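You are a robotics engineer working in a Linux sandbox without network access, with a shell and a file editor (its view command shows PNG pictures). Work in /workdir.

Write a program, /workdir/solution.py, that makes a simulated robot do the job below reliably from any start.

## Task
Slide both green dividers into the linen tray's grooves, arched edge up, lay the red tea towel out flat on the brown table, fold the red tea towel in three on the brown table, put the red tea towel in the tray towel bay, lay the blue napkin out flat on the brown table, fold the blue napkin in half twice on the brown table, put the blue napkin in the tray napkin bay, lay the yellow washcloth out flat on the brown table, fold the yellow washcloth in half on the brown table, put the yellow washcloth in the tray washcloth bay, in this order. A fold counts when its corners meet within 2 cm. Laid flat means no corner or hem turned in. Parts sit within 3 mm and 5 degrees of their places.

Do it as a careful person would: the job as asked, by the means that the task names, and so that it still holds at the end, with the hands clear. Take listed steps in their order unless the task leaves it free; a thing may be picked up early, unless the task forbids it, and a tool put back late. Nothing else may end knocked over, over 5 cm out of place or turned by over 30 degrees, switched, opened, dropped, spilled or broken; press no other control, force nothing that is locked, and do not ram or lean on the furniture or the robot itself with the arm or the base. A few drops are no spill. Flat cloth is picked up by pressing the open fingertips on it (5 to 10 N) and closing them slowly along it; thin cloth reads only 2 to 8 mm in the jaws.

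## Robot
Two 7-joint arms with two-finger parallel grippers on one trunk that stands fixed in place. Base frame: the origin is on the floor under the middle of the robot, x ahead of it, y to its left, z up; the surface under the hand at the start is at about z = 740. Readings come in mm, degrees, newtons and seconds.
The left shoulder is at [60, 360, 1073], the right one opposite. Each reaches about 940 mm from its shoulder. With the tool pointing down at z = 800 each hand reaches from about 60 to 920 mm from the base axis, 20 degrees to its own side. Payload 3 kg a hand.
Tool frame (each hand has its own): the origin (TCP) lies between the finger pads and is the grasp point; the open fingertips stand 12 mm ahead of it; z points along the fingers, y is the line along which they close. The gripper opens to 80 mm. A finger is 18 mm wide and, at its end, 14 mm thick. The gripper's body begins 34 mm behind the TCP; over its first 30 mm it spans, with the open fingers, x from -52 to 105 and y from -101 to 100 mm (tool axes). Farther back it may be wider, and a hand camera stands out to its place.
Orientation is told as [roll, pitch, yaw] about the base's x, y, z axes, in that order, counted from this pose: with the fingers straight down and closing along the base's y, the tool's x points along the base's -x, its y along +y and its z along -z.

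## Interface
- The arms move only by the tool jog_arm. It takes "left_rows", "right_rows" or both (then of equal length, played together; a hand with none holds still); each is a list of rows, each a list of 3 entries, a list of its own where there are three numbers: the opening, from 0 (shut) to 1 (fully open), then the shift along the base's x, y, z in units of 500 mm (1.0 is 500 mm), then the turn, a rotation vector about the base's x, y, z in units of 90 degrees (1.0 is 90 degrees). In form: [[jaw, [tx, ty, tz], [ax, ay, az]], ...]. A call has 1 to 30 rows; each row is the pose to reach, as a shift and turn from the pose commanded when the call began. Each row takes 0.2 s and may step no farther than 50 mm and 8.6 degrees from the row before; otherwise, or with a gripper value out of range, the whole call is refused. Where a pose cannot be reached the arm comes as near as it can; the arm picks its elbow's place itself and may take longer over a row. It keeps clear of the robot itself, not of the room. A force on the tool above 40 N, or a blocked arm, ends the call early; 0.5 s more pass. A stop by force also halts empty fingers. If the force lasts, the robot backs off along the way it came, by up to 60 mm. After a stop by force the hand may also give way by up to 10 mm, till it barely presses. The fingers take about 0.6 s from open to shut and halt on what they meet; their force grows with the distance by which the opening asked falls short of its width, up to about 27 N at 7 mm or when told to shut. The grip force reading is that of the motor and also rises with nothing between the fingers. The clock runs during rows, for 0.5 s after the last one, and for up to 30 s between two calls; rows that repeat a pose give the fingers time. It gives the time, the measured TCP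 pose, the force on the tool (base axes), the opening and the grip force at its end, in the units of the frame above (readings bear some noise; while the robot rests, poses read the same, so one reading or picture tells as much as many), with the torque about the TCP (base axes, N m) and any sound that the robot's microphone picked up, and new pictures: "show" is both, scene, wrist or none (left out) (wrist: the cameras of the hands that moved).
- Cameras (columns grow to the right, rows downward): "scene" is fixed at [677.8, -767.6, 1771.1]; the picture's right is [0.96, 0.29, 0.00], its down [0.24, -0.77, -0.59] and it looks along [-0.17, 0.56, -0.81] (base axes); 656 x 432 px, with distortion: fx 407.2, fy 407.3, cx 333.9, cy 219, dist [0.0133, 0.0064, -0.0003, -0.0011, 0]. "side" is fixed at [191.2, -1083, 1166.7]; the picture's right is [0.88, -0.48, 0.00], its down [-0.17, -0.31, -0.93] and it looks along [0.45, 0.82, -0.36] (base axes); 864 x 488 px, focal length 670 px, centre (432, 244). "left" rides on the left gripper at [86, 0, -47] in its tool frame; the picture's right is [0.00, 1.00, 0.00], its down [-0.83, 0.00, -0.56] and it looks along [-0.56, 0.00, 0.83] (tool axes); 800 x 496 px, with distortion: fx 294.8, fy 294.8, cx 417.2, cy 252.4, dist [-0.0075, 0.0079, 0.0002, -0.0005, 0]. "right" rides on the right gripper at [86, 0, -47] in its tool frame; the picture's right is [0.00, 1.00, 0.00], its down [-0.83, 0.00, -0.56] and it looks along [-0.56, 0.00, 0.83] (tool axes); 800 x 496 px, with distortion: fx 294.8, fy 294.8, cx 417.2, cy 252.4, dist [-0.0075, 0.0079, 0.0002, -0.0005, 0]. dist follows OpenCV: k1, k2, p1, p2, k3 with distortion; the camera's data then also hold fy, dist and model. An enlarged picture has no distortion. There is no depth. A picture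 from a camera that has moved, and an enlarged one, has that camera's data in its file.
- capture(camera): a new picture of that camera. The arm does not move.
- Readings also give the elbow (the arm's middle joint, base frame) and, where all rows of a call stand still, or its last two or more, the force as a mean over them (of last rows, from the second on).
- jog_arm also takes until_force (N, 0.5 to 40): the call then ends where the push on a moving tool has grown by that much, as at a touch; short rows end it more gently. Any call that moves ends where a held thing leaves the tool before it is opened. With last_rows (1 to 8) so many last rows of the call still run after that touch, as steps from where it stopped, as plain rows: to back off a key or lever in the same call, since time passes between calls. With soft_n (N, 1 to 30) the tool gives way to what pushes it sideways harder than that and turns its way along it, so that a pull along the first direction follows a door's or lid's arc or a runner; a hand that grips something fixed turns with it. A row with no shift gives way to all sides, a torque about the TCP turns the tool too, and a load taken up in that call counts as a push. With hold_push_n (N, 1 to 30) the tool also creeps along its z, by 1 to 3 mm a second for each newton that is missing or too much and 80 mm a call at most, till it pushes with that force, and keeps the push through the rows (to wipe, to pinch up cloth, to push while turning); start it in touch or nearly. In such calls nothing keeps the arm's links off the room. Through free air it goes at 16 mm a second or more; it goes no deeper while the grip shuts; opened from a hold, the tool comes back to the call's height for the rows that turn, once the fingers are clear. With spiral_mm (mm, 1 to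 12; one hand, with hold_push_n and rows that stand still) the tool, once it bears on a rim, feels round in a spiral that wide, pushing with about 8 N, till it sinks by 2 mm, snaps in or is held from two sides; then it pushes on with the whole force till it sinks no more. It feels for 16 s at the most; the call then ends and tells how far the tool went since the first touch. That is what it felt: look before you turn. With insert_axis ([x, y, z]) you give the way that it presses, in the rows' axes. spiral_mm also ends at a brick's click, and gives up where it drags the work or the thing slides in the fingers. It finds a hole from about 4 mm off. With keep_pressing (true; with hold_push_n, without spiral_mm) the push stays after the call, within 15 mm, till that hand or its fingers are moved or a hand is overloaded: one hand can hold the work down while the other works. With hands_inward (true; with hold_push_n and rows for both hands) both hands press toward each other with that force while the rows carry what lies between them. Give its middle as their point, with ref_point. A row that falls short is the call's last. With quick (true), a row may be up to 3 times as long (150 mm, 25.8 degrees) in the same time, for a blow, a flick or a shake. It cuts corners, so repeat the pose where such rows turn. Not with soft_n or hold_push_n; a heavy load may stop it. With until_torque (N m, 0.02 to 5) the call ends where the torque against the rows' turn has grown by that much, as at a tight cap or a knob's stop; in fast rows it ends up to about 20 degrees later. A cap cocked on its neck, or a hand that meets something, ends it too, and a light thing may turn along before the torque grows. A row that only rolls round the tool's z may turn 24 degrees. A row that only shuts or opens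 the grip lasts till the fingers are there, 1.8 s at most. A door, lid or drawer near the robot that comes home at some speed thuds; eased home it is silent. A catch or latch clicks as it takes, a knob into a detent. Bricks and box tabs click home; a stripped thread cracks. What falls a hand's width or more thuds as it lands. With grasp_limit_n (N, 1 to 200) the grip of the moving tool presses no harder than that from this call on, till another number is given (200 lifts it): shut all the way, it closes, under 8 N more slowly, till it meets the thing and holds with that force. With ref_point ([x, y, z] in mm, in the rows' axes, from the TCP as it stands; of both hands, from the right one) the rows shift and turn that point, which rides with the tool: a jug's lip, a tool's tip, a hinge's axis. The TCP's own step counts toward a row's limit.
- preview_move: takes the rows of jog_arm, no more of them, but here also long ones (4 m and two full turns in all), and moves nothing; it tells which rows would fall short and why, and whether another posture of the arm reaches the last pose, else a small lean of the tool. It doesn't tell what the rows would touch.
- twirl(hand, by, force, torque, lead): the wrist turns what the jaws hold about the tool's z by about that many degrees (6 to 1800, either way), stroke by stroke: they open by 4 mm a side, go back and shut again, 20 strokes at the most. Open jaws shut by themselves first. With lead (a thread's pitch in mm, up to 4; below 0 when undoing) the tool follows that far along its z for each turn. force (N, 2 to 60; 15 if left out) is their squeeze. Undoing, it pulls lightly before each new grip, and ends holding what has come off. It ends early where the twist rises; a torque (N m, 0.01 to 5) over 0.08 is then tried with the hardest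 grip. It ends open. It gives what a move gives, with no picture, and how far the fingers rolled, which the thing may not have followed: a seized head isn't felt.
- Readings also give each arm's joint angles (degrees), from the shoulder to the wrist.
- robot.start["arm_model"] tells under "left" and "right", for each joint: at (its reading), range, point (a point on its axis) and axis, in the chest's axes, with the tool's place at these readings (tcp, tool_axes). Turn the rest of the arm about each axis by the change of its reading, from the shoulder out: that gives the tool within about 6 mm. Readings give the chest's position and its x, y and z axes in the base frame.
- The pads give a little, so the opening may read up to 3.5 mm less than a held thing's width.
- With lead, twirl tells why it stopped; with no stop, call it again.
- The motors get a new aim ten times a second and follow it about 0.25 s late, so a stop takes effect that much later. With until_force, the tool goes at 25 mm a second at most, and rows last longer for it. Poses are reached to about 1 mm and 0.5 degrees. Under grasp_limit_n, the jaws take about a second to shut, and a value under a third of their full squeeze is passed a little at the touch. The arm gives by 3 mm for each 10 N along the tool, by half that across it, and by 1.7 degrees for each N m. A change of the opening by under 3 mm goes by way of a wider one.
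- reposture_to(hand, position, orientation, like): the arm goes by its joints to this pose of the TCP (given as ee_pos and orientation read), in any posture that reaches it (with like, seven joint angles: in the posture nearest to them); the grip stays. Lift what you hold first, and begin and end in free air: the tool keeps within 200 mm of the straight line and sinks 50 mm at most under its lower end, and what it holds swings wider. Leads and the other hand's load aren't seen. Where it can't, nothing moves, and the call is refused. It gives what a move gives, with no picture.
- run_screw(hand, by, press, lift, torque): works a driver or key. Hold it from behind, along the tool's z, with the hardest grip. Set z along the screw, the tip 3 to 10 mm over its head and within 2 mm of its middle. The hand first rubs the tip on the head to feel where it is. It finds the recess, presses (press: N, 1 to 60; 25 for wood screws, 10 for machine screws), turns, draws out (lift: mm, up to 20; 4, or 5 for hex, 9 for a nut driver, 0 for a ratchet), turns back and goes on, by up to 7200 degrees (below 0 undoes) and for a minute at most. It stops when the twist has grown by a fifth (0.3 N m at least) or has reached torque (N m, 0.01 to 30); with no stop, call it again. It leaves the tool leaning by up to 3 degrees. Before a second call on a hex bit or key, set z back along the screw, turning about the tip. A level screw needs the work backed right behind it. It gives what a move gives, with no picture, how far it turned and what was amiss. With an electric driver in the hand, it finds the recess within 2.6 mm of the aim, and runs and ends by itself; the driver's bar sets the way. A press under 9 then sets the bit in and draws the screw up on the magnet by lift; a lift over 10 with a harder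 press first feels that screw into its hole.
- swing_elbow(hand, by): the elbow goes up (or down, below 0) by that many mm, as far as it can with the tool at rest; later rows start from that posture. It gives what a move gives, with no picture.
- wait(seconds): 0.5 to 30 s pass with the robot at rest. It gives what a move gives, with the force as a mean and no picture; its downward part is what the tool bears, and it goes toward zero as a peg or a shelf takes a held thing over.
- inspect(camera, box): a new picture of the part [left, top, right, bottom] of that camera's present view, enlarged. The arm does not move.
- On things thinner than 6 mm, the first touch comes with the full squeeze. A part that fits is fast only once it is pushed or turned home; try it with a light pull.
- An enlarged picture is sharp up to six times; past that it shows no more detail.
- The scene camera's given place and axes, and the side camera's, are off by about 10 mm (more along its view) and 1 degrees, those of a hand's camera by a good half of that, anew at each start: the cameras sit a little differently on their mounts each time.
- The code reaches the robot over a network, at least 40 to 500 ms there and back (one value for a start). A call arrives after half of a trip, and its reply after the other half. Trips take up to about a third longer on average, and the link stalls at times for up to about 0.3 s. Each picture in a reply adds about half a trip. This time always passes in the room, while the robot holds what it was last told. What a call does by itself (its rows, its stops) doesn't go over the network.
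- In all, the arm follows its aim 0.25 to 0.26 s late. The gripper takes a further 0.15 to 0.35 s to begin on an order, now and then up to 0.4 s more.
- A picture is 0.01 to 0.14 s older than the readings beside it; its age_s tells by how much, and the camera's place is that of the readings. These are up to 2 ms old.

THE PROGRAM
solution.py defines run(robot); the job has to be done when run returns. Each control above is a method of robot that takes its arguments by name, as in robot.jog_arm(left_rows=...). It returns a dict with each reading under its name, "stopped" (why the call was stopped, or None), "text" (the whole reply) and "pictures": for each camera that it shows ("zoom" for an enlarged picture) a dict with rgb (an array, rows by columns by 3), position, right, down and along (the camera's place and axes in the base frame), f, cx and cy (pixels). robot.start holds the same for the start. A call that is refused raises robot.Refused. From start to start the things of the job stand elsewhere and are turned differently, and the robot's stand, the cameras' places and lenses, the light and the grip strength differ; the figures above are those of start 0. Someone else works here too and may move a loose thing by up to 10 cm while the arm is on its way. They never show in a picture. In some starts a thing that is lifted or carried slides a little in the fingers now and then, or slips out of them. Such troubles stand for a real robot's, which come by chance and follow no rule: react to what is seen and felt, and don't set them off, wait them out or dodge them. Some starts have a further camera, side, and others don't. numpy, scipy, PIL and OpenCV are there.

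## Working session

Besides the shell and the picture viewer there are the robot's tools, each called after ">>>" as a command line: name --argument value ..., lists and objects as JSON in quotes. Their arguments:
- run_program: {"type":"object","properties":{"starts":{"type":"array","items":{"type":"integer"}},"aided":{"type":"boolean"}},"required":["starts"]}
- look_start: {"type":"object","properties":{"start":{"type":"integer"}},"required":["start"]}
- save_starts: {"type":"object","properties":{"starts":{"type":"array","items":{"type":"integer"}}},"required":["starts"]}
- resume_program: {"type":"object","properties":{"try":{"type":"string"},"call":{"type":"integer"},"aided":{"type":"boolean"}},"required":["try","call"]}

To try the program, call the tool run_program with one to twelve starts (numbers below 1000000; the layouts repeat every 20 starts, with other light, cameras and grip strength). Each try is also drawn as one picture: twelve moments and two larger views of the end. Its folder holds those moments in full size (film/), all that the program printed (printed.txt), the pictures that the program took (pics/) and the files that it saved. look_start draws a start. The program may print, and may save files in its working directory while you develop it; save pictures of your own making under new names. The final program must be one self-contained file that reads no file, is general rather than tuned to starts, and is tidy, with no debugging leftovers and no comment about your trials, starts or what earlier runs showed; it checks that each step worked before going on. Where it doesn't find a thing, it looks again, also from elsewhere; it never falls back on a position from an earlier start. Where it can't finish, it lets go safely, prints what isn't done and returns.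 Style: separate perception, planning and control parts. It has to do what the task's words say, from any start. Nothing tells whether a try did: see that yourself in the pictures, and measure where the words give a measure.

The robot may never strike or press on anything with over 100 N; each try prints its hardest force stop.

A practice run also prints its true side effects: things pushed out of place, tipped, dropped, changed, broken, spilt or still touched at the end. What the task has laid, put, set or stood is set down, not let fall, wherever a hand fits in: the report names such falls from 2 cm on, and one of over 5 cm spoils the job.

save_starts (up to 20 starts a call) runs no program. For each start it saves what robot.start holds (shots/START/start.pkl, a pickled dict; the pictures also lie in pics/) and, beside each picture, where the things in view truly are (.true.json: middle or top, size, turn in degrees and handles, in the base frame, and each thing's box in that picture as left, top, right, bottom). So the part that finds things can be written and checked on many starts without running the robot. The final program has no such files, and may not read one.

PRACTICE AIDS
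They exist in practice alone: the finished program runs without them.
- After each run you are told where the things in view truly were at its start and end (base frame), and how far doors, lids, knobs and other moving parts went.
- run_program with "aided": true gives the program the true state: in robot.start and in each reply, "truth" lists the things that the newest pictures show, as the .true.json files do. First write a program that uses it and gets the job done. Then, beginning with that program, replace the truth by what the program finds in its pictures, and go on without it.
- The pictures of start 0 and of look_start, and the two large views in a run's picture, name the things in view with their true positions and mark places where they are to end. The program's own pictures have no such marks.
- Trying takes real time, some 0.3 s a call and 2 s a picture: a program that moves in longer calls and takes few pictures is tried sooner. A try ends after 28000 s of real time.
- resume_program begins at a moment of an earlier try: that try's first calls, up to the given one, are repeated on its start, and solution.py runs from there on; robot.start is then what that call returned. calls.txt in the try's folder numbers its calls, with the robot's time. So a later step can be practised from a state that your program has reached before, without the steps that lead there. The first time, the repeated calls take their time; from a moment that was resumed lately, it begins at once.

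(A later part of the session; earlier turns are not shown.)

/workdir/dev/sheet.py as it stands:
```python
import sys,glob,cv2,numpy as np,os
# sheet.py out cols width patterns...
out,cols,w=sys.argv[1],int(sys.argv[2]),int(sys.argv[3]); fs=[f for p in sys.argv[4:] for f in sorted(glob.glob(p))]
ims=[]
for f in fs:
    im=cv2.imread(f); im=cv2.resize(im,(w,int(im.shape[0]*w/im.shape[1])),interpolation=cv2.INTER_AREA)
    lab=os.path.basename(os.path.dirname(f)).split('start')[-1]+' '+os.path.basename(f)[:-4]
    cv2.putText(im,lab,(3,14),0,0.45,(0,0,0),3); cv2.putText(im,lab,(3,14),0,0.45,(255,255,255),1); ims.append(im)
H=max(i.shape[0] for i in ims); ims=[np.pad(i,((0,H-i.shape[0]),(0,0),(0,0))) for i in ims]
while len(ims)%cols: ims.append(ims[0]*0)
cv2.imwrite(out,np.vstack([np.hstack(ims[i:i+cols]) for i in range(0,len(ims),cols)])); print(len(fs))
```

>>> run_program --starts '[0,2,9,17,7,10,11,15,5,6,16,19]' --aided true

```text
start 0: the program ran to its end; ended at 170 s after 64 calls; force stops 1, the hardest at 40 N; side effects: none; picture: runs/005_start0/film.png
truly, at the start (base frame, mm): tray divider middle [779.0, -143.0, 771.0], turned 1.0 degrees; tray divider middle [827.0, -142.0, 771.0], turned 1.0 degrees; red tea towel middle [449.0, 341.0, 761.0]; brown table top [655.0, -60.0, 740.0], turned 90.0 degrees; tray towel bay top [434.0, -480.0, 748.0], turned 90.0 degrees; blue napkin middle [675.0, 374.0, 756.0]; tray napkin bay top [625.0, -480.0, 748.0], turned 90.0 degrees; yellow washcloth middle [716.0, 123.0, 758.0]; tray washcloth bay top [817.0, -480.0, 748.0], turned 90.0 degrees; slotted rest middle [803.0, -142.0, 750.0], turned -89.0 degrees; linen tray middle [625.0, -480.0, 762.0], turned 0.0 degrees
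truly, at the end (base frame, mm): tray divider middle [779.0, -143.0, 771.0], turned 1.0 degrees; tray divider middle [827.0, -142.0, 771.0], turned 1.0 degrees; red tea towel middle [476.0, 460.0, 765.0]; brown table top [655.0, -60.0, 740.0], turned 90.0 degrees; tray towel bay top [434.0, -480.0, 748.0], turned 90.0 degrees; blue napkin middle [675.0, 374.0, 756.0]; tray napkin bay top [625.0, -480.0, 748.0], turned 90.0 degrees; yellow washcloth middle [481.0, 65.0, 750.0]; tray washcloth bay top [817.0, -480.0, 748.0], turned 90.0 degrees; linen tray middle [625.0, -480.0, 762.0], turned 0.0 degrees

start 2: the program ran to its end; ended at 166 s after 64 calls; force stops 2, the hardest at 40 N; side effects: none; picture: runs/005_start2/film.png
truly, at the start (base frame, mm): tray divider middle [682.0, -152.0, 771.0], turned 24.0 degrees; tray divider middle [726.0, -133.0, 771.0], turned 24.0 degrees; red tea towel middle [449.0, 341.0, 761.0]; brown table top [655.0, -60.0, 740.0], turned 90.0 degrees; tray towel bay top [434.0, -480.0, 748.0], turned 90.0 degrees; blue napkin middle [675.0, 374.0, 756.0]; tray napkin bay top [625.0, -480.0, 748.0], turned 90.0 degrees; yellow washcloth middle [716.0, 123.0, 758.0]; tray washcloth bay top [817.0, -480.0, 748.0], turned 90.0 degrees; slotted rest middle [704.0, -142.0, 750.0], turned -66.0 degrees; linen tray middle [625.0, -480.0, 762.0], turned 0.0 degrees
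truly, at the end (base frame, mm): tray divider middle [685.0, -162.0, 771.0], turned 15.0 degrees; tray divider middle [730.0, -143.0, 771.0], turned 15.0 degrees; red tea towel middle [483.0, 466.0, 761.0]; brown table top [655.0, -60.0, 740.0], turned 90.0 degrees; tray towel bay top [434.0, -480.0, 748.0], turned 90.0 degrees; blue napkin middle [675.0, 374.0, 756.0]; tray napkin bay top [625.0, -480.0, 748.0], turned 90.0 degrees; yellow washcloth middle [519.0, 102.0, 743.0]; tray washcloth bay top [817.0, -480.0, 748.0], turned 90.0 degrees; linen tray middle [625.0, -480.0, 762.0], turned 0.0 degrees

start 9: the program ran to its end; ended at 202 s after 72 calls; force stops 0; side effects: none; picture: runs/005_start9/film.png
truly, at the start (base frame, mm): tray divider middle [700.0, -126.0, 771.0], turned -20.0 degrees; tray divider middle [745.0, -143.0, 771.0], turned -20.0 degrees; red tea towel middle [449.0, 341.0, 761.0]; brown table top [655.0, -60.0, 740.0], turned 90.0 degrees; tray towel bay top [434.0, -480.0, 748.0], turned 90.0 degrees; blue napkin middle [675.0, 374.0, 756.0]; tray napkin bay top [625.0, -480.0, 748.0], turned 90.0 degrees; yellow washcloth middle [716.0, 123.0, 758.0]; tray washcloth bay top [817.0, -480.0, 748.0], turned 90.0 degrees; slotted rest middle [722.0, -135.0, 750.0], turned -110.0 degrees
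truly, at the end (base frame, mm): tray divider middle [700.0, -126.0, 771.0], turned -20.0 degrees; tray divider middle [745.0, -143.0, 771.0], turned -20.0 degrees; red tea towel middle [474.0, 486.0, 763.0]; brown table top [655.0, -60.0, 740.0], turned 90.0 degrees; tray towel bay top [434.0, -480.0, 748.0], turned 90.0 degrees; blue napkin middle [675.0, 374.0, 756.0]; tray napkin bay top [625.0, -480.0, 748.0], turned 90.0 degrees; yellow washcloth middle [519.0, 103.0, 744.0]; tray washcloth bay top [817.0, -480.0, 748.0], turned 90.0 degrees; linen tray middle [625.0, -480.0, 762.0], turned 0.0 degrees

start 17: the program ran to its end; ended at 210 s after 69 calls; force stops 1, the hardest at 40 N; side effects: none; picture: runs/005_start17/film.png
truly, at the start (base frame, mm): tray divider middle [763.0, -152.0, 771.0], turned -6.0 degrees; tray divider middle [811.0, -157.0, 771.0], turned -6.0 degrees; red tea towel middle [449.0, 341.0, 761.0]; brown table top [655.0, -60.0, 740.0], turned 90.0 degrees; tray towel bay top [434.0, -480.0, 748.0], turned 90.0 degrees; blue napkin middle [675.0, 374.0, 756.0]; tray napkin bay top [625.0, -480.0, 748.0], turned 90.0 degrees; yellow washcloth middle [716.0, 123.0, 758.0]; tray washcloth bay top [817.0, -480.0, 748.0], turned 90.0 degrees; linen tray middle [625.0, -480.0, 762.0], turned 0.0 degrees; slotted rest middle [787.0, -154.0, 750.0], turned -96.0 degrees
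truly, at the end (base frame, mm): tray divider middle [763.0, -152.0, 771.0], turned -6.0 degrees; tray divider middle [811.0, -157.0, 771.0], turned -6.0 degrees; red tea towel middle [417.0, 467.0, 767.0]; brown table top [655.0, -60.0, 740.0], turned 90.0 degrees; tray towel bay top [434.0, -480.0, 748.0], turned 90.0 degrees; blue napkin middle [674.0, 374.0, 756.0]; tray napkin bay top [625.0, -480.0, 748.0], turned 90.0 degrees; yellow washcloth middle [526.0, 98.0, 743.0]; tray washcloth bay top [817.0, -480.0, 748.0], turned 90.0 degrees; linen tray middle [625.0, -480.0, 762.0], turned 0.0 degrees

start 7: the program ran to its end; ended at 180 s after 72 calls; force stops 1, the hardest at 40 N; side effects: none; picture: runs/005_start7/film.png
truly, at the start (base frame, mm): tray divider middle [790.0, -138.0, 771.0], turned 7.0 degrees; tray divider middle [838.0, -132.0, 771.0], turned 7.0 degrees; red tea towel middle [449.0, 341.0, 761.0]; brown table top [655.0, -60.0, 740.0], turned 90.0 degrees; tray towel bay top [434.0, -480.0, 748.0], turned 90.0 degrees; blue napkin middle [675.0, 374.0, 756.0]; tray napkin bay top [625.0, -480.0, 748.0], turned 90.0 degrees; yellow washcloth middle [716.0, 123.0, 758.0]; tray washcloth bay top [817.0, -480.0, 748.0], turned 90.0 degrees; linen tray middle [625.0, -480.0, 762.0], turned 0.0 degrees; slotted rest middle [814.0, -135.0, 750.0], turned -83.0 degrees
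truly, at the end (base frame, mm): tray divider middle [790.0, -138.0, 771.0], turned 7.0 degrees; tray divider middle [838.0, -132.0, 771.0], turned 7.0 degrees; red tea towel middle [564.0, 104.0, 744.0]; brown table top [655.0, -60.0, 740.0], turned 90.0 degrees; tray towel bay top [434.0, -480.0, 748.0], turned 90.0 degrees; blue napkin middle [781.0, 473.0, 754.0]; tray napkin bay top [625.0, -480.0, 748.0], turned 90.0 degrees; yellow washcloth middle [804.0, 480.0, 779.0]; tray washcloth bay top [817.0, -480.0, 748.0], turned 90.0 degrees; linen tray middle [625.0, -480.0, 762.0], turned 0.0 degrees

start 10: the program ran to its end; ended at 207 s after 79 calls; force stops 3, the hardest at 40 N; side effects: none; picture: runs/005_start10/film.png
truly, at the start (base frame, mm): tray divider middle [765.0, -152.0, 771.0], turned -9.0 degrees; tray divider middle [812.0, -159.0, 771.0], turned -9.0 degrees; red tea towel middle [449.0, 340.0, 761.0]; brown table top [655.0, -60.0, 740.0], turned 90.0 degrees; tray towel bay top [434.0, -480.0, 748.0], turned 90.0 degrees; blue napkin middle [675.0, 374.0, 756.0]; tray napkin bay top [625.0, -480.0, 748.0], turned 90.0 degrees; yellow washcloth middle [716.0, 122.0, 758.0]; tray washcloth bay top [817.0, -480.0, 748.0], turned 90.0 degrees; linen tray middle [625.0, -480.0, 762.0], turned 0.0 degrees; slotted rest middle [789.0, -156.0, 750.0], turned -99.0 degrees
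truly, at the end (base frame, mm): tray divider middle [765.0, -152.0, 771.0], turned -9.0 degrees; tray divider middle [812.0, -159.0, 771.0], turned -9.0 degrees; red tea towel middle [449.0, 160.0, 751.0]; brown table top [655.0, -60.0, 740.0], turned 90.0 degrees; tray towel bay top [434.0, -480.0, 748.0], turned 90.0 degrees; blue napkin middle [765.0, 442.0, 758.0]; tray napkin bay top [625.0, -480.0, 748.0], turned 90.0 degrees; yellow washcloth middle [715.0, 122.0, 757.0]; tray washcloth bay top [817.0, -480.0, 748.0], turned 90.0 degrees; linen tray middle [625.0, -480.0, 762.0], turned 0.0 degrees

start 11: the program ran to its end; ended at 176 s after 74 calls; force stops 5, the hardest at 40 N; side effects: none; picture: runs/005_start11/film.png
truly, at the start (base frame, mm): tray divider middle [762.0, -142.0, 771.0], turned 16.0 degrees; tray divider middle [808.0, -129.0, 771.0], turned 16.0 degrees; red tea towel middle [449.0, 341.0, 761.0]; brown table top [655.0, -60.0, 740.0], turned 90.0 degrees; tray towel bay top [434.0, -480.0, 748.0], turned 90.0 degrees; blue napkin middle [675.0, 374.0, 756.0]; tray napkin bay top [625.0, -480.0, 748.0], turned 90.0 degrees; yellow washcloth middle [716.0, 123.0, 758.0]; tray washcloth bay top [817.0, -480.0, 748.0], turned 90.0 degrees; slotted rest middle [785.0, -136.0, 750.0], turned -74.0 degrees; linen tray middle [625.0, -480.0, 762.0], turned 0.0 degrees
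truly, at the end (base frame, mm): tray divider middle [762.0, -142.0, 771.0], turned 16.0 degrees; tray divider middle [808.0, -129.0, 771.0], turned 16.0 degrees; red tea towel middle [487.0, 186.0, 749.0]; brown table top [655.0, -60.0, 740.0], turned 90.0 degrees; tray towel bay top [434.0, -480.0, 748.0], turned 90.0 degrees; blue napkin middle [770.0, 467.0, 761.0]; tray napkin bay top [625.0, -480.0, 748.0], turned 90.0 degrees; yellow washcloth middle [715.0, 123.0, 757.0]; tray washcloth bay top [817.0, -480.0, 748.0], turned 90.0 degrees; linen tray middle [625.0, -480.0, 762.0], turned 0.0 degrees

start 15: the program ran to its end; ended at 187 s after 65 calls; force stops 1, the hardest at 40 N; side effects: none; picture: runs/005_start15/film.png
truly, at the start (base frame, mm): tray divider middle [719.0, -132.0, 771.0], turned -6.0 degrees; tray divider middle [767.0, -137.0, 771.0], turned -6.0 degrees; red tea towel middle [449.0, 341.0, 761.0]; brown table top [655.0, -60.0, 740.0], turned 90.0 degrees; tray towel bay top [434.0, -480.0, 748.0], turned 90.0 degrees; blue napkin middle [675.0, 374.0, 756.0]; tray napkin bay top [625.0, -480.0, 748.0], turned 90.0 degrees; yellow washcloth middle [716.0, 123.0, 758.0]; tray washcloth bay top [817.0, -480.0, 748.0], turned 90.0 degrees; slotted rest middle [743.0, -135.0, 750.0], turned -96.0 degrees; linen tray middle [625.0, -480.0, 762.0], turned 0.0 degrees
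truly, at the end (base frame, mm): tray divider middle [719.0, -132.0, 771.0], turned -6.0 degrees; tray divider middle [767.0, -137.0, 771.0], turned -6.0 degrees; red tea towel middle [503.0, 218.0, 748.0]; brown table top [655.0, -60.0, 740.0], turned 90.0 degrees; tray towel bay top [434.0, -480.0, 748.0], turned 90.0 degrees; blue napkin middle [752.0, 455.0, 752.0]; tray napkin bay top [625.0, -480.0, 748.0], turned 90.0 degrees; yellow washcloth middle [768.0, 507.0, 761.0]; tray washcloth bay top [817.0, -480.0, 748.0], turned 90.0 degrees; linen tray middle [625.0, -480.0, 762.0], turned 0.0 degrees

start 5: the program ran to its end; ended at 205 s after 78 calls; force stops 1, the hardest at 40 N; side effects: none; picture: runs/005_start5/film.png
truly, at the start (base frame, mm): tray divider middle [786.0, -131.0, 771.0], turned 2.0 degrees; tray divider middle [834.0, -129.0, 771.0], turned 2.0 degrees; red tea towel middle [449.0, 340.0, 761.0]; brown table top [655.0, -60.0, 740.0], turned 90.0 degrees; tray towel bay top [434.0, -480.0, 748.0], turned 90.0 degrees; blue napkin middle [675.0, 374.0, 756.0]; tray napkin bay top [625.0, -480.0, 748.0], turned 90.0 degrees; yellow washcloth middle [716.0, 122.0, 758.0]; tray washcloth bay top [817.0, -480.0, 748.0], turned 90.0 degrees; linen tray middle [625.0, -480.0, 762.0], turned 0.0 degrees; slotted rest middle [810.0, -130.0, 750.0], turned -88.0 degrees
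truly, at the end (base frame, mm): tray divider middle [786.0, -131.0, 771.0], turned 2.0 degrees; tray divider middle [834.0, -129.0, 771.0], turned 2.0 degrees; red tea towel middle [403.0, 467.0, 767.0]; brown table top [655.0, -60.0, 740.0], turned 90.0 degrees; tray towel bay top [434.0, -480.0, 748.0], turned 90.0 degrees; blue napkin middle [548.0, 100.0, 742.0]; tray napkin bay top [625.0, -480.0, 748.0], turned 90.0 degrees; yellow washcloth middle [529.0, 466.0, 758.0]; tray washcloth bay top [817.0, -480.0, 748.0], turned 90.0 degrees; linen tray middle [625.0, -480.0, 762.0], turned 0.0 degrees

start 6: the program ran to its end; ended at 192 s after 73 calls; force stops 1, the hardest at 40 N; side effects: none; picture: runs/005_start6/film.png
truly, at the start (base frame, mm): tray divider middle [775.0, -142.0, 771.0], turned 16.0 degrees; tray divider middle [821.0, -129.0, 771.0], turned 16.0 degrees; red tea towel middle [449.0, 341.0, 761.0]; brown table top [655.0, -60.0, 740.0], turned 90.0 degrees; tray towel bay top [434.0, -480.0, 748.0], turned 90.0 degrees; blue napkin middle [675.0, 374.0, 756.0]; tray napkin bay top [625.0, -480.0, 748.0], turned 90.0 degrees; yellow washcloth middle [716.0, 123.0, 758.0]; tray washcloth bay top [817.0, -480.0, 748.0], turned 90.0 degrees; slotted rest middle [798.0, -136.0, 750.0], turned -74.0 degrees; linen tray middle [625.0, -480.0, 762.0], turned 0.0 degrees
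truly, at the end (base frame, mm): tray divider middle [775.0, -142.0, 771.0], turned 16.0 degrees; tray divider middle [821.0, -129.0, 771.0], turned 16.0 degrees; red tea towel middle [476.0, 468.0, 757.0]; brown table top [655.0, -60.0, 740.0], turned 90.0 degrees; tray towel bay top [434.0, -480.0, 748.0], turned 90.0 degrees; blue napkin middle [503.0, 77.0, 749.0]; tray napkin bay top [625.0, -480.0, 748.0], turned 90.0 degrees; yellow washcloth middle [549.0, 489.0, 766.0]; tray washcloth bay top [817.0, -480.0, 748.0], turned 90.0 degrees; linen tray middle [625.0, -480.0, 762.0], turned 0.0 degrees

start 16: the program ran to its end; ended at 203 s after 76 calls; force stops 0; side effects: none; picture: runs/005_start16/film.png
truly, at the start (base frame, mm): tray divider middle [715.0, -157.0, 771.0], turned 27.0 degrees; tray divider middle [758.0, -136.0, 771.0], turned 27.0 degrees; red tea towel middle [449.0, 340.0, 761.0]; brown table top [655.0, -60.0, 740.0], turned 90.0 degrees; tray towel bay top [434.0, -480.0, 748.0], turned 90.0 degrees; blue napkin middle [675.0, 374.0, 756.0]; tray napkin bay top [625.0, -480.0, 748.0], turned 90.0 degrees; yellow washcloth middle [716.0, 122.0, 758.0]; tray washcloth bay top [817.0, -480.0, 748.0], turned 90.0 degrees; slotted rest middle [736.0, -147.0, 750.0], turned -63.0 degrees; linen tray middle [625.0, -480.0, 762.0], turned 0.0 degrees
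truly, at the end (base frame, mm): tray divider middle [723.0, -159.0, 771.0], turned 21.0 degrees; tray divider middle [767.0, -139.0, 771.0], turned 21.0 degrees; red tea towel middle [392.0, 465.0, 765.0]; brown table top [655.0, -60.0, 740.0], turned 90.0 degrees; tray towel bay top [434.0, -480.0, 748.0], turned 90.0 degrees; blue napkin middle [478.0, 122.0, 751.0]; tray napkin bay top [625.0, -480.0, 748.0], turned 90.0 degrees; yellow washcloth middle [528.0, 478.0, 758.0]; tray washcloth bay top [817.0, -480.0, 748.0], turned 90.0 degrees; linen tray middle [625.0, -480.0, 762.0], turned 0.0 degrees

start 19: the program ran to its end; ended at 190 s after 76 calls; force stops 3, the hardest at 40 N; side effects: none; picture: runs/005_start19/film.png
truly, at the start (base frame, mm): tray divider middle [715.0, -118.0, 771.0], turned -26.0 degrees; tray divider middle [758.0, -139.0, 771.0], turned -26.0 degrees; red tea towel middle [449.0, 341.0, 761.0]; brown table top [655.0, -60.0, 740.0], turned 90.0 degrees; tray towel bay top [434.0, -480.0, 748.0], turned 90.0 degrees; blue napkin middle [675.0, 374.0, 756.0]; tray napkin bay top [625.0, -480.0, 748.0], turned 90.0 degrees; yellow washcloth middle [716.0, 123.0, 758.0]; tray washcloth bay top [817.0, -480.0, 748.0], turned 90.0 degrees; slotted rest middle [736.0, -128.0, 750.0], turned -116.0 degrees; linen tray middle [625.0, -480.0, 762.0], turned 0.0 degrees
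truly, at the end (base frame, mm): tray divider middle [716.0, -118.0, 771.0], turned -27.0 degrees; tray divider middle [759.0, -139.0, 771.0], turned -27.0 degrees; red tea towel middle [481.0, 484.0, 760.0]; brown table top [655.0, -60.0, 740.0], turned 90.0 degrees; tray towel bay top [434.0, -480.0, 748.0], turned 90.0 degrees; blue napkin middle [598.0, 122.0, 746.0]; tray napkin bay top [625.0, -480.0, 748.0], turned 90.0 degrees; yellow washcloth middle [715.0, 122.0, 757.0]; tray washcloth bay top [817.0, -480.0, 748.0], turned 90.0 degrees; linen tray middle [625.0, -480.0, 762.0], turned 0.0 degrees
```

```bash
cd /workdir; for d in runs/005_*; do echo $d $(grep -v "^\[\|^{" $d/log.txt | cut -c1-150| tr '\n' '|'); done
```

```text
runs/005_start0 yellow| -2.42537654e-04, 9.09496098e-03]), 'right': array([-1.2270288 , -2.33082812, -2.20028839, 0.00473157, -0.00512913,| 0.00709173])}|IT 0 area 0.48 [159. 230.] fill 0.75| trail|IT 1 area 0.59 [127. 374.] fill 0.71| diag| span 323.8|IT 2 area 0.64 [369. 162.] fill 0.61| trail|IT 3 area 0.76 [269. 263.] fill 0.62| diag|IT 4 area 0.79 [278. 256.] fill 0.64| trail| T yel [[363, 87, 749], [547, -68, 757], [588, -51, 743], [502, 244, 757]] top 785.0 sides [240, 46, 307, 209] diag [264, 315]|
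runs/005_start10 red| 6.24661865e-04, 9.69511180e-03]), 'right': array([ 2.52366334e+00, -3.11486652e+00, -1.43379387e+00, -7.26149775e-03,| -4.47027185e-03, 1.72729688e-03])}|IT 0 area 0.20 [231. 143.] fill 0.64| trail|IT 1 area 0.23 [216. 162.] fill 0.69| trail|IT 2 area 0.23 [217. 160.] fill 0.68| trail|IT 3 area 0.41 [153. 407.] fill 0.69| diag| span 462.4|IT 4 area 0.55 [476. 225.] fill 0.53| pair 0.15313757764149555 260| span 204.5| T red [[359, 318, 741], [523, -2, 752], [557, -2, 742], [448, 305, 758]] top 792.0 sides [359, 35, 326, 91] diag [376, 316]|
runs/005_start11 red| 1.89436895e-03, -7.70402120e-03]), 'right': array([ 1.14192103e-01, -9.91115229e-01, -6.14089527e+00, -1.46000144e-02,| -2.94342746e-03, -3.89400074e-03])}|IT 0 area 0.20 [229. 146.] fill 0.64| trail|IT 1 area 0.22 [234. 146.] fill 0.68| trail|IT 2 area 0.29 [196. 215.] fill 0.72| trail|IT 3 area 0.30 [195. 223.] fill 0.73| trail|IT 4 area 0.31 [193. 226.] fill 0.74| trail| T red [[415, 17, 742], [475, -37, 741], [510, 377, 741], [486, 395, 746]] top 783.0 sides [80, 415, 30, 384] diag [372, 432]|
runs/005_start15 red| 1.71234412e-03, 4.35835625e-03]), 'right': array([ 6.36912534e+00, 1.56004874e+00, 3.83645442e+00, 1.99867166e-03,| -2.74912893e-03, 9.40260599e-03])}|IT 0 area 0.21 [229. 145.] fill 0.64| trail|IT 1 area 0.36 [242. 199.] fill 0.78| trail|IT 2 area 0.38 [249. 198.] fill 0.80| trail|IT 3 area 0.38 [243. 204.] fill 0.80| trail|IT 4 area 0.38 [243. 204.] fill 0.79| trail| T red [[373, 182, 755], [505, 64, 741], [611, 190, 754], [517, 363, 749]] top 766.0 sides [177, 165, 196, 231] diag [238, 299]|
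runs/005_start16 blue| -0.00843617]), 'right': array([-4.83542317e+00, 7.59626982e-01, 1.01055061e+01, 2.12096649e-03,| 4.14470379e-03, -2.08761664e-03])}|IT 0 area 0.41 [235. 201.] fill 0.68| trail|IT 1 area 0.37 [349. 156.] fill 0.54| diag| span 302.3|IT 2 area 0.49 [295. 219.] fill 0.59| trail|IT 3 area 0.53 [145. 377.] fill 0.76| diag| span 373.0|IT 4 area 0.51 [355. 203.] fill 0.56| trail| T blu [[401, 69, 757], [588, 38, 752], [506, 238, 741], [473, 285, 743]] top 787.0 sides [189, 216, 57, 228] diag [199, 272]|
runs/005_start17 yellow| -4.80383514e-03, 9.30520867e-03]), 'right': array([ 6.77849481e-01, -4.99717923e+00, -8.82845739e-01, 4.91947843e-04,| -4.86123121e-03, 5.17932613e-03])}|IT 0 area 0.48 [160. 227.] fill 0.75| trail|IT 1 area 0.70 [165. 372.] fill 0.66| diag| span 324.4|IT 2 area 0.52 [202. 253.] fill 0.58| trail|IT 3 area 0.84 [257. 256.] fill 0.73| pair 0.6584480986701632 240| span 226.2|IT 4 area 1.16 [272. 255.] fill 0.96| pair 0.9659635055856788 240| span 224.70000000000002| T yel [[400, 229, 747], [396, -28, 743], [650, -27, 747], [651, 226, 743]] top 755.0 sides [257, 254, 253, 251] diag [357, 359]|
runs/005_start19 blue| 5.80014189e-03, 5.00426286e-03]), 'right': array([-4.87028450e+00, 2.80434416e+00, -7.15055176e+00, -6.71645528e-03,| 9.80746080e-05, -3.21727719e-03])}|IT 0 area 0.42 [234. 205.] fill 0.68| trail|IT 1 area 0.34 [138. 344.] fill 0.57| diag| span 380.6|IT 2 area 0.34 [135. 339.] fill 0.59| trail|IT 3 area 0.52 [181. 364.] fill 0.62| diag| span 354.3|IT 4 area 0.54 [202. 372.] fill 0.56| trail| T blu [[489, 71, 750], [680, -30, 757], [640, 286, 751], [595, 325, 750]] top 786.0 sides [216, 318, 59, 275] diag [262, 365]|
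runs/005_start2 yellow| -2.35932355e-03, -1.05639946e-02]), 'right': array([ 2.96862003e-01, -2.20929770e+00, 9.33074496e+00, -1.24298163e-03,| -1.38649174e-03, 8.98290137e-04])}|IT 0 area 0.47 [159. 228.] fill 0.75| trail|IT 1 area 0.43 [154. 206.] fill 0.78| trail|IT 2 area 0.44 [157. 206.] fill 0.78| trail|IT 3 area 0.72 [336. 195.] fill 0.63| diag|IT 4 area 0.84 [276. 247.] fill 0.71| pair 0.8994564702833903 240| span 224.4| T yel [[381, -22, 747], [634, -28, 744], [654, 224, 747], [395, 234, 743]] top 758.0 sides [253, 252, 259, 256] diag [367, 354]|
runs/005_start5 blue| -1.43087275e-02, 6.02132977e-03]), 'right': array([-1.99642123e+00, -1.09471269e-01, 4.37355601e+00, 1.51302084e-03,| 5.05510479e-04, 5.50398286e-03])}|IT 0 area 0.41 [233. 205.] fill 0.68| trail|IT 1 area 0.38 [120. 361.] fill 0.69| diag| span 382.1|IT 2 area 0.33 [296. 159.] fill 0.55| pair 0.2597808923067869 280| span 265.3|IT 3 area 0.70 [196. 296.] fill 0.95| pair 0.52484570599901 280| span 265.5|IT 4 area 1.06 [297. 291.] fill 0.97| pair 0.9778678132420924 280| span 265.2| T blu [[403, 245, 749], [404, -45, 741], [682, -48, 741], [683, 245, 747]] top 755.0 sides [290, 278, 293, 280] diag [404, 402]|
runs/005_start6 blue| 6.95300628e-03, 3.03635980e-03]), 'right': array([ 5.34041378e+00, -3.98039305e-03, 7.55391454e+00, 2.36044723e-03,| 7.27972193e-03, -1.12157723e-02])}|IT 0 area 0.42 [240. 204.] fill 0.67| trail|IT 1 area 0.33 [344. 126.] fill 0.59| diag| span 334.70000000000005|IT 2 area 0.67 [287. 271.] fill 0.67| trail|IT 3 area 0.69 [287. 273.] fill 0.69| trail|IT 4 area 0.51 [181. 378.] fill 0.59| diag| span 380.1| T blu [[415, 1, 742], [535, -100, 742], [486, 267, 744], [479, 277, 741]] top 773.0 sides [156, 370, 12, 283] diag [275, 381]|
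runs/005_start7 red| 2.90163452e-03, -6.76622071e-03]), 'right': array([-5.84056264e+00, -1.47847324e-01, -7.97122556e+00, -4.51903070e-03,| -4.25205852e-03, 1.89716791e-03])}|IT 0 area 0.21 [231. 146.] fill 0.64| trail|IT 1 area 0.22 [203. 181.] fill 0.63| trail|IT 2 area 0.23 [231. 152.] fill 0.67| trail|IT 3 area 0.30 [192. 233.] fill 0.69| trail|IT 4 area 0.49 [160. 456.] fill 0.70| diag| span 462.1| T red [[424, 204, 741], [431, 15, 741], [617, -145, 744], [629, 347, 752]] top 770.0 sides [189, 245, 492, 250] diag [398, 386]|
runs/005_start9 yellow| 7.27286825e-03, 8.11471439e-03]), 'right': array([ 5.92467113e-01, 6.81712256e+00, -5.78057307e+00, -1.03639199e-03,| 2.04412809e-03, -5.37286995e-03])}|IT 0 area 0.48 [161. 228.] fill 0.75| trail|IT 1 area 0.63 [142. 371.] fill 0.69| diag| span 324.6|IT 2 area 0.69 [247. 276.] fill 0.58| pair 0.3588632002972653 240| span 223.20000000000002|IT 3 area 1.18 [263. 266.] fill 0.97| pair 0.2862704034897123 240| span 225.79999999999998|IT 4 area 1.12 [266. 252.] fill 0.97| pair 0.434905366495694 240| span 221.60000000000002| T yel [[393, -21, 743], [621, -30, 743], [646, 221, 743], [395, 237, 743]] top 771.0 sides [228, 252, 251, 258] diag [350, 349]|
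```

```bash
cd /workdir; python3 dev/sheet.py v/a.png 6 330 $(for s in 0 2 9 17 5 6; do echo runs/005_start$s/o?.jpg; done);  python3 dev/sheet.py v/b.png 6 330 $(for s in 16 19 7 10 11 15; do echo runs/005_start$s/o?.jpg; done)
```

```text
36
36
```

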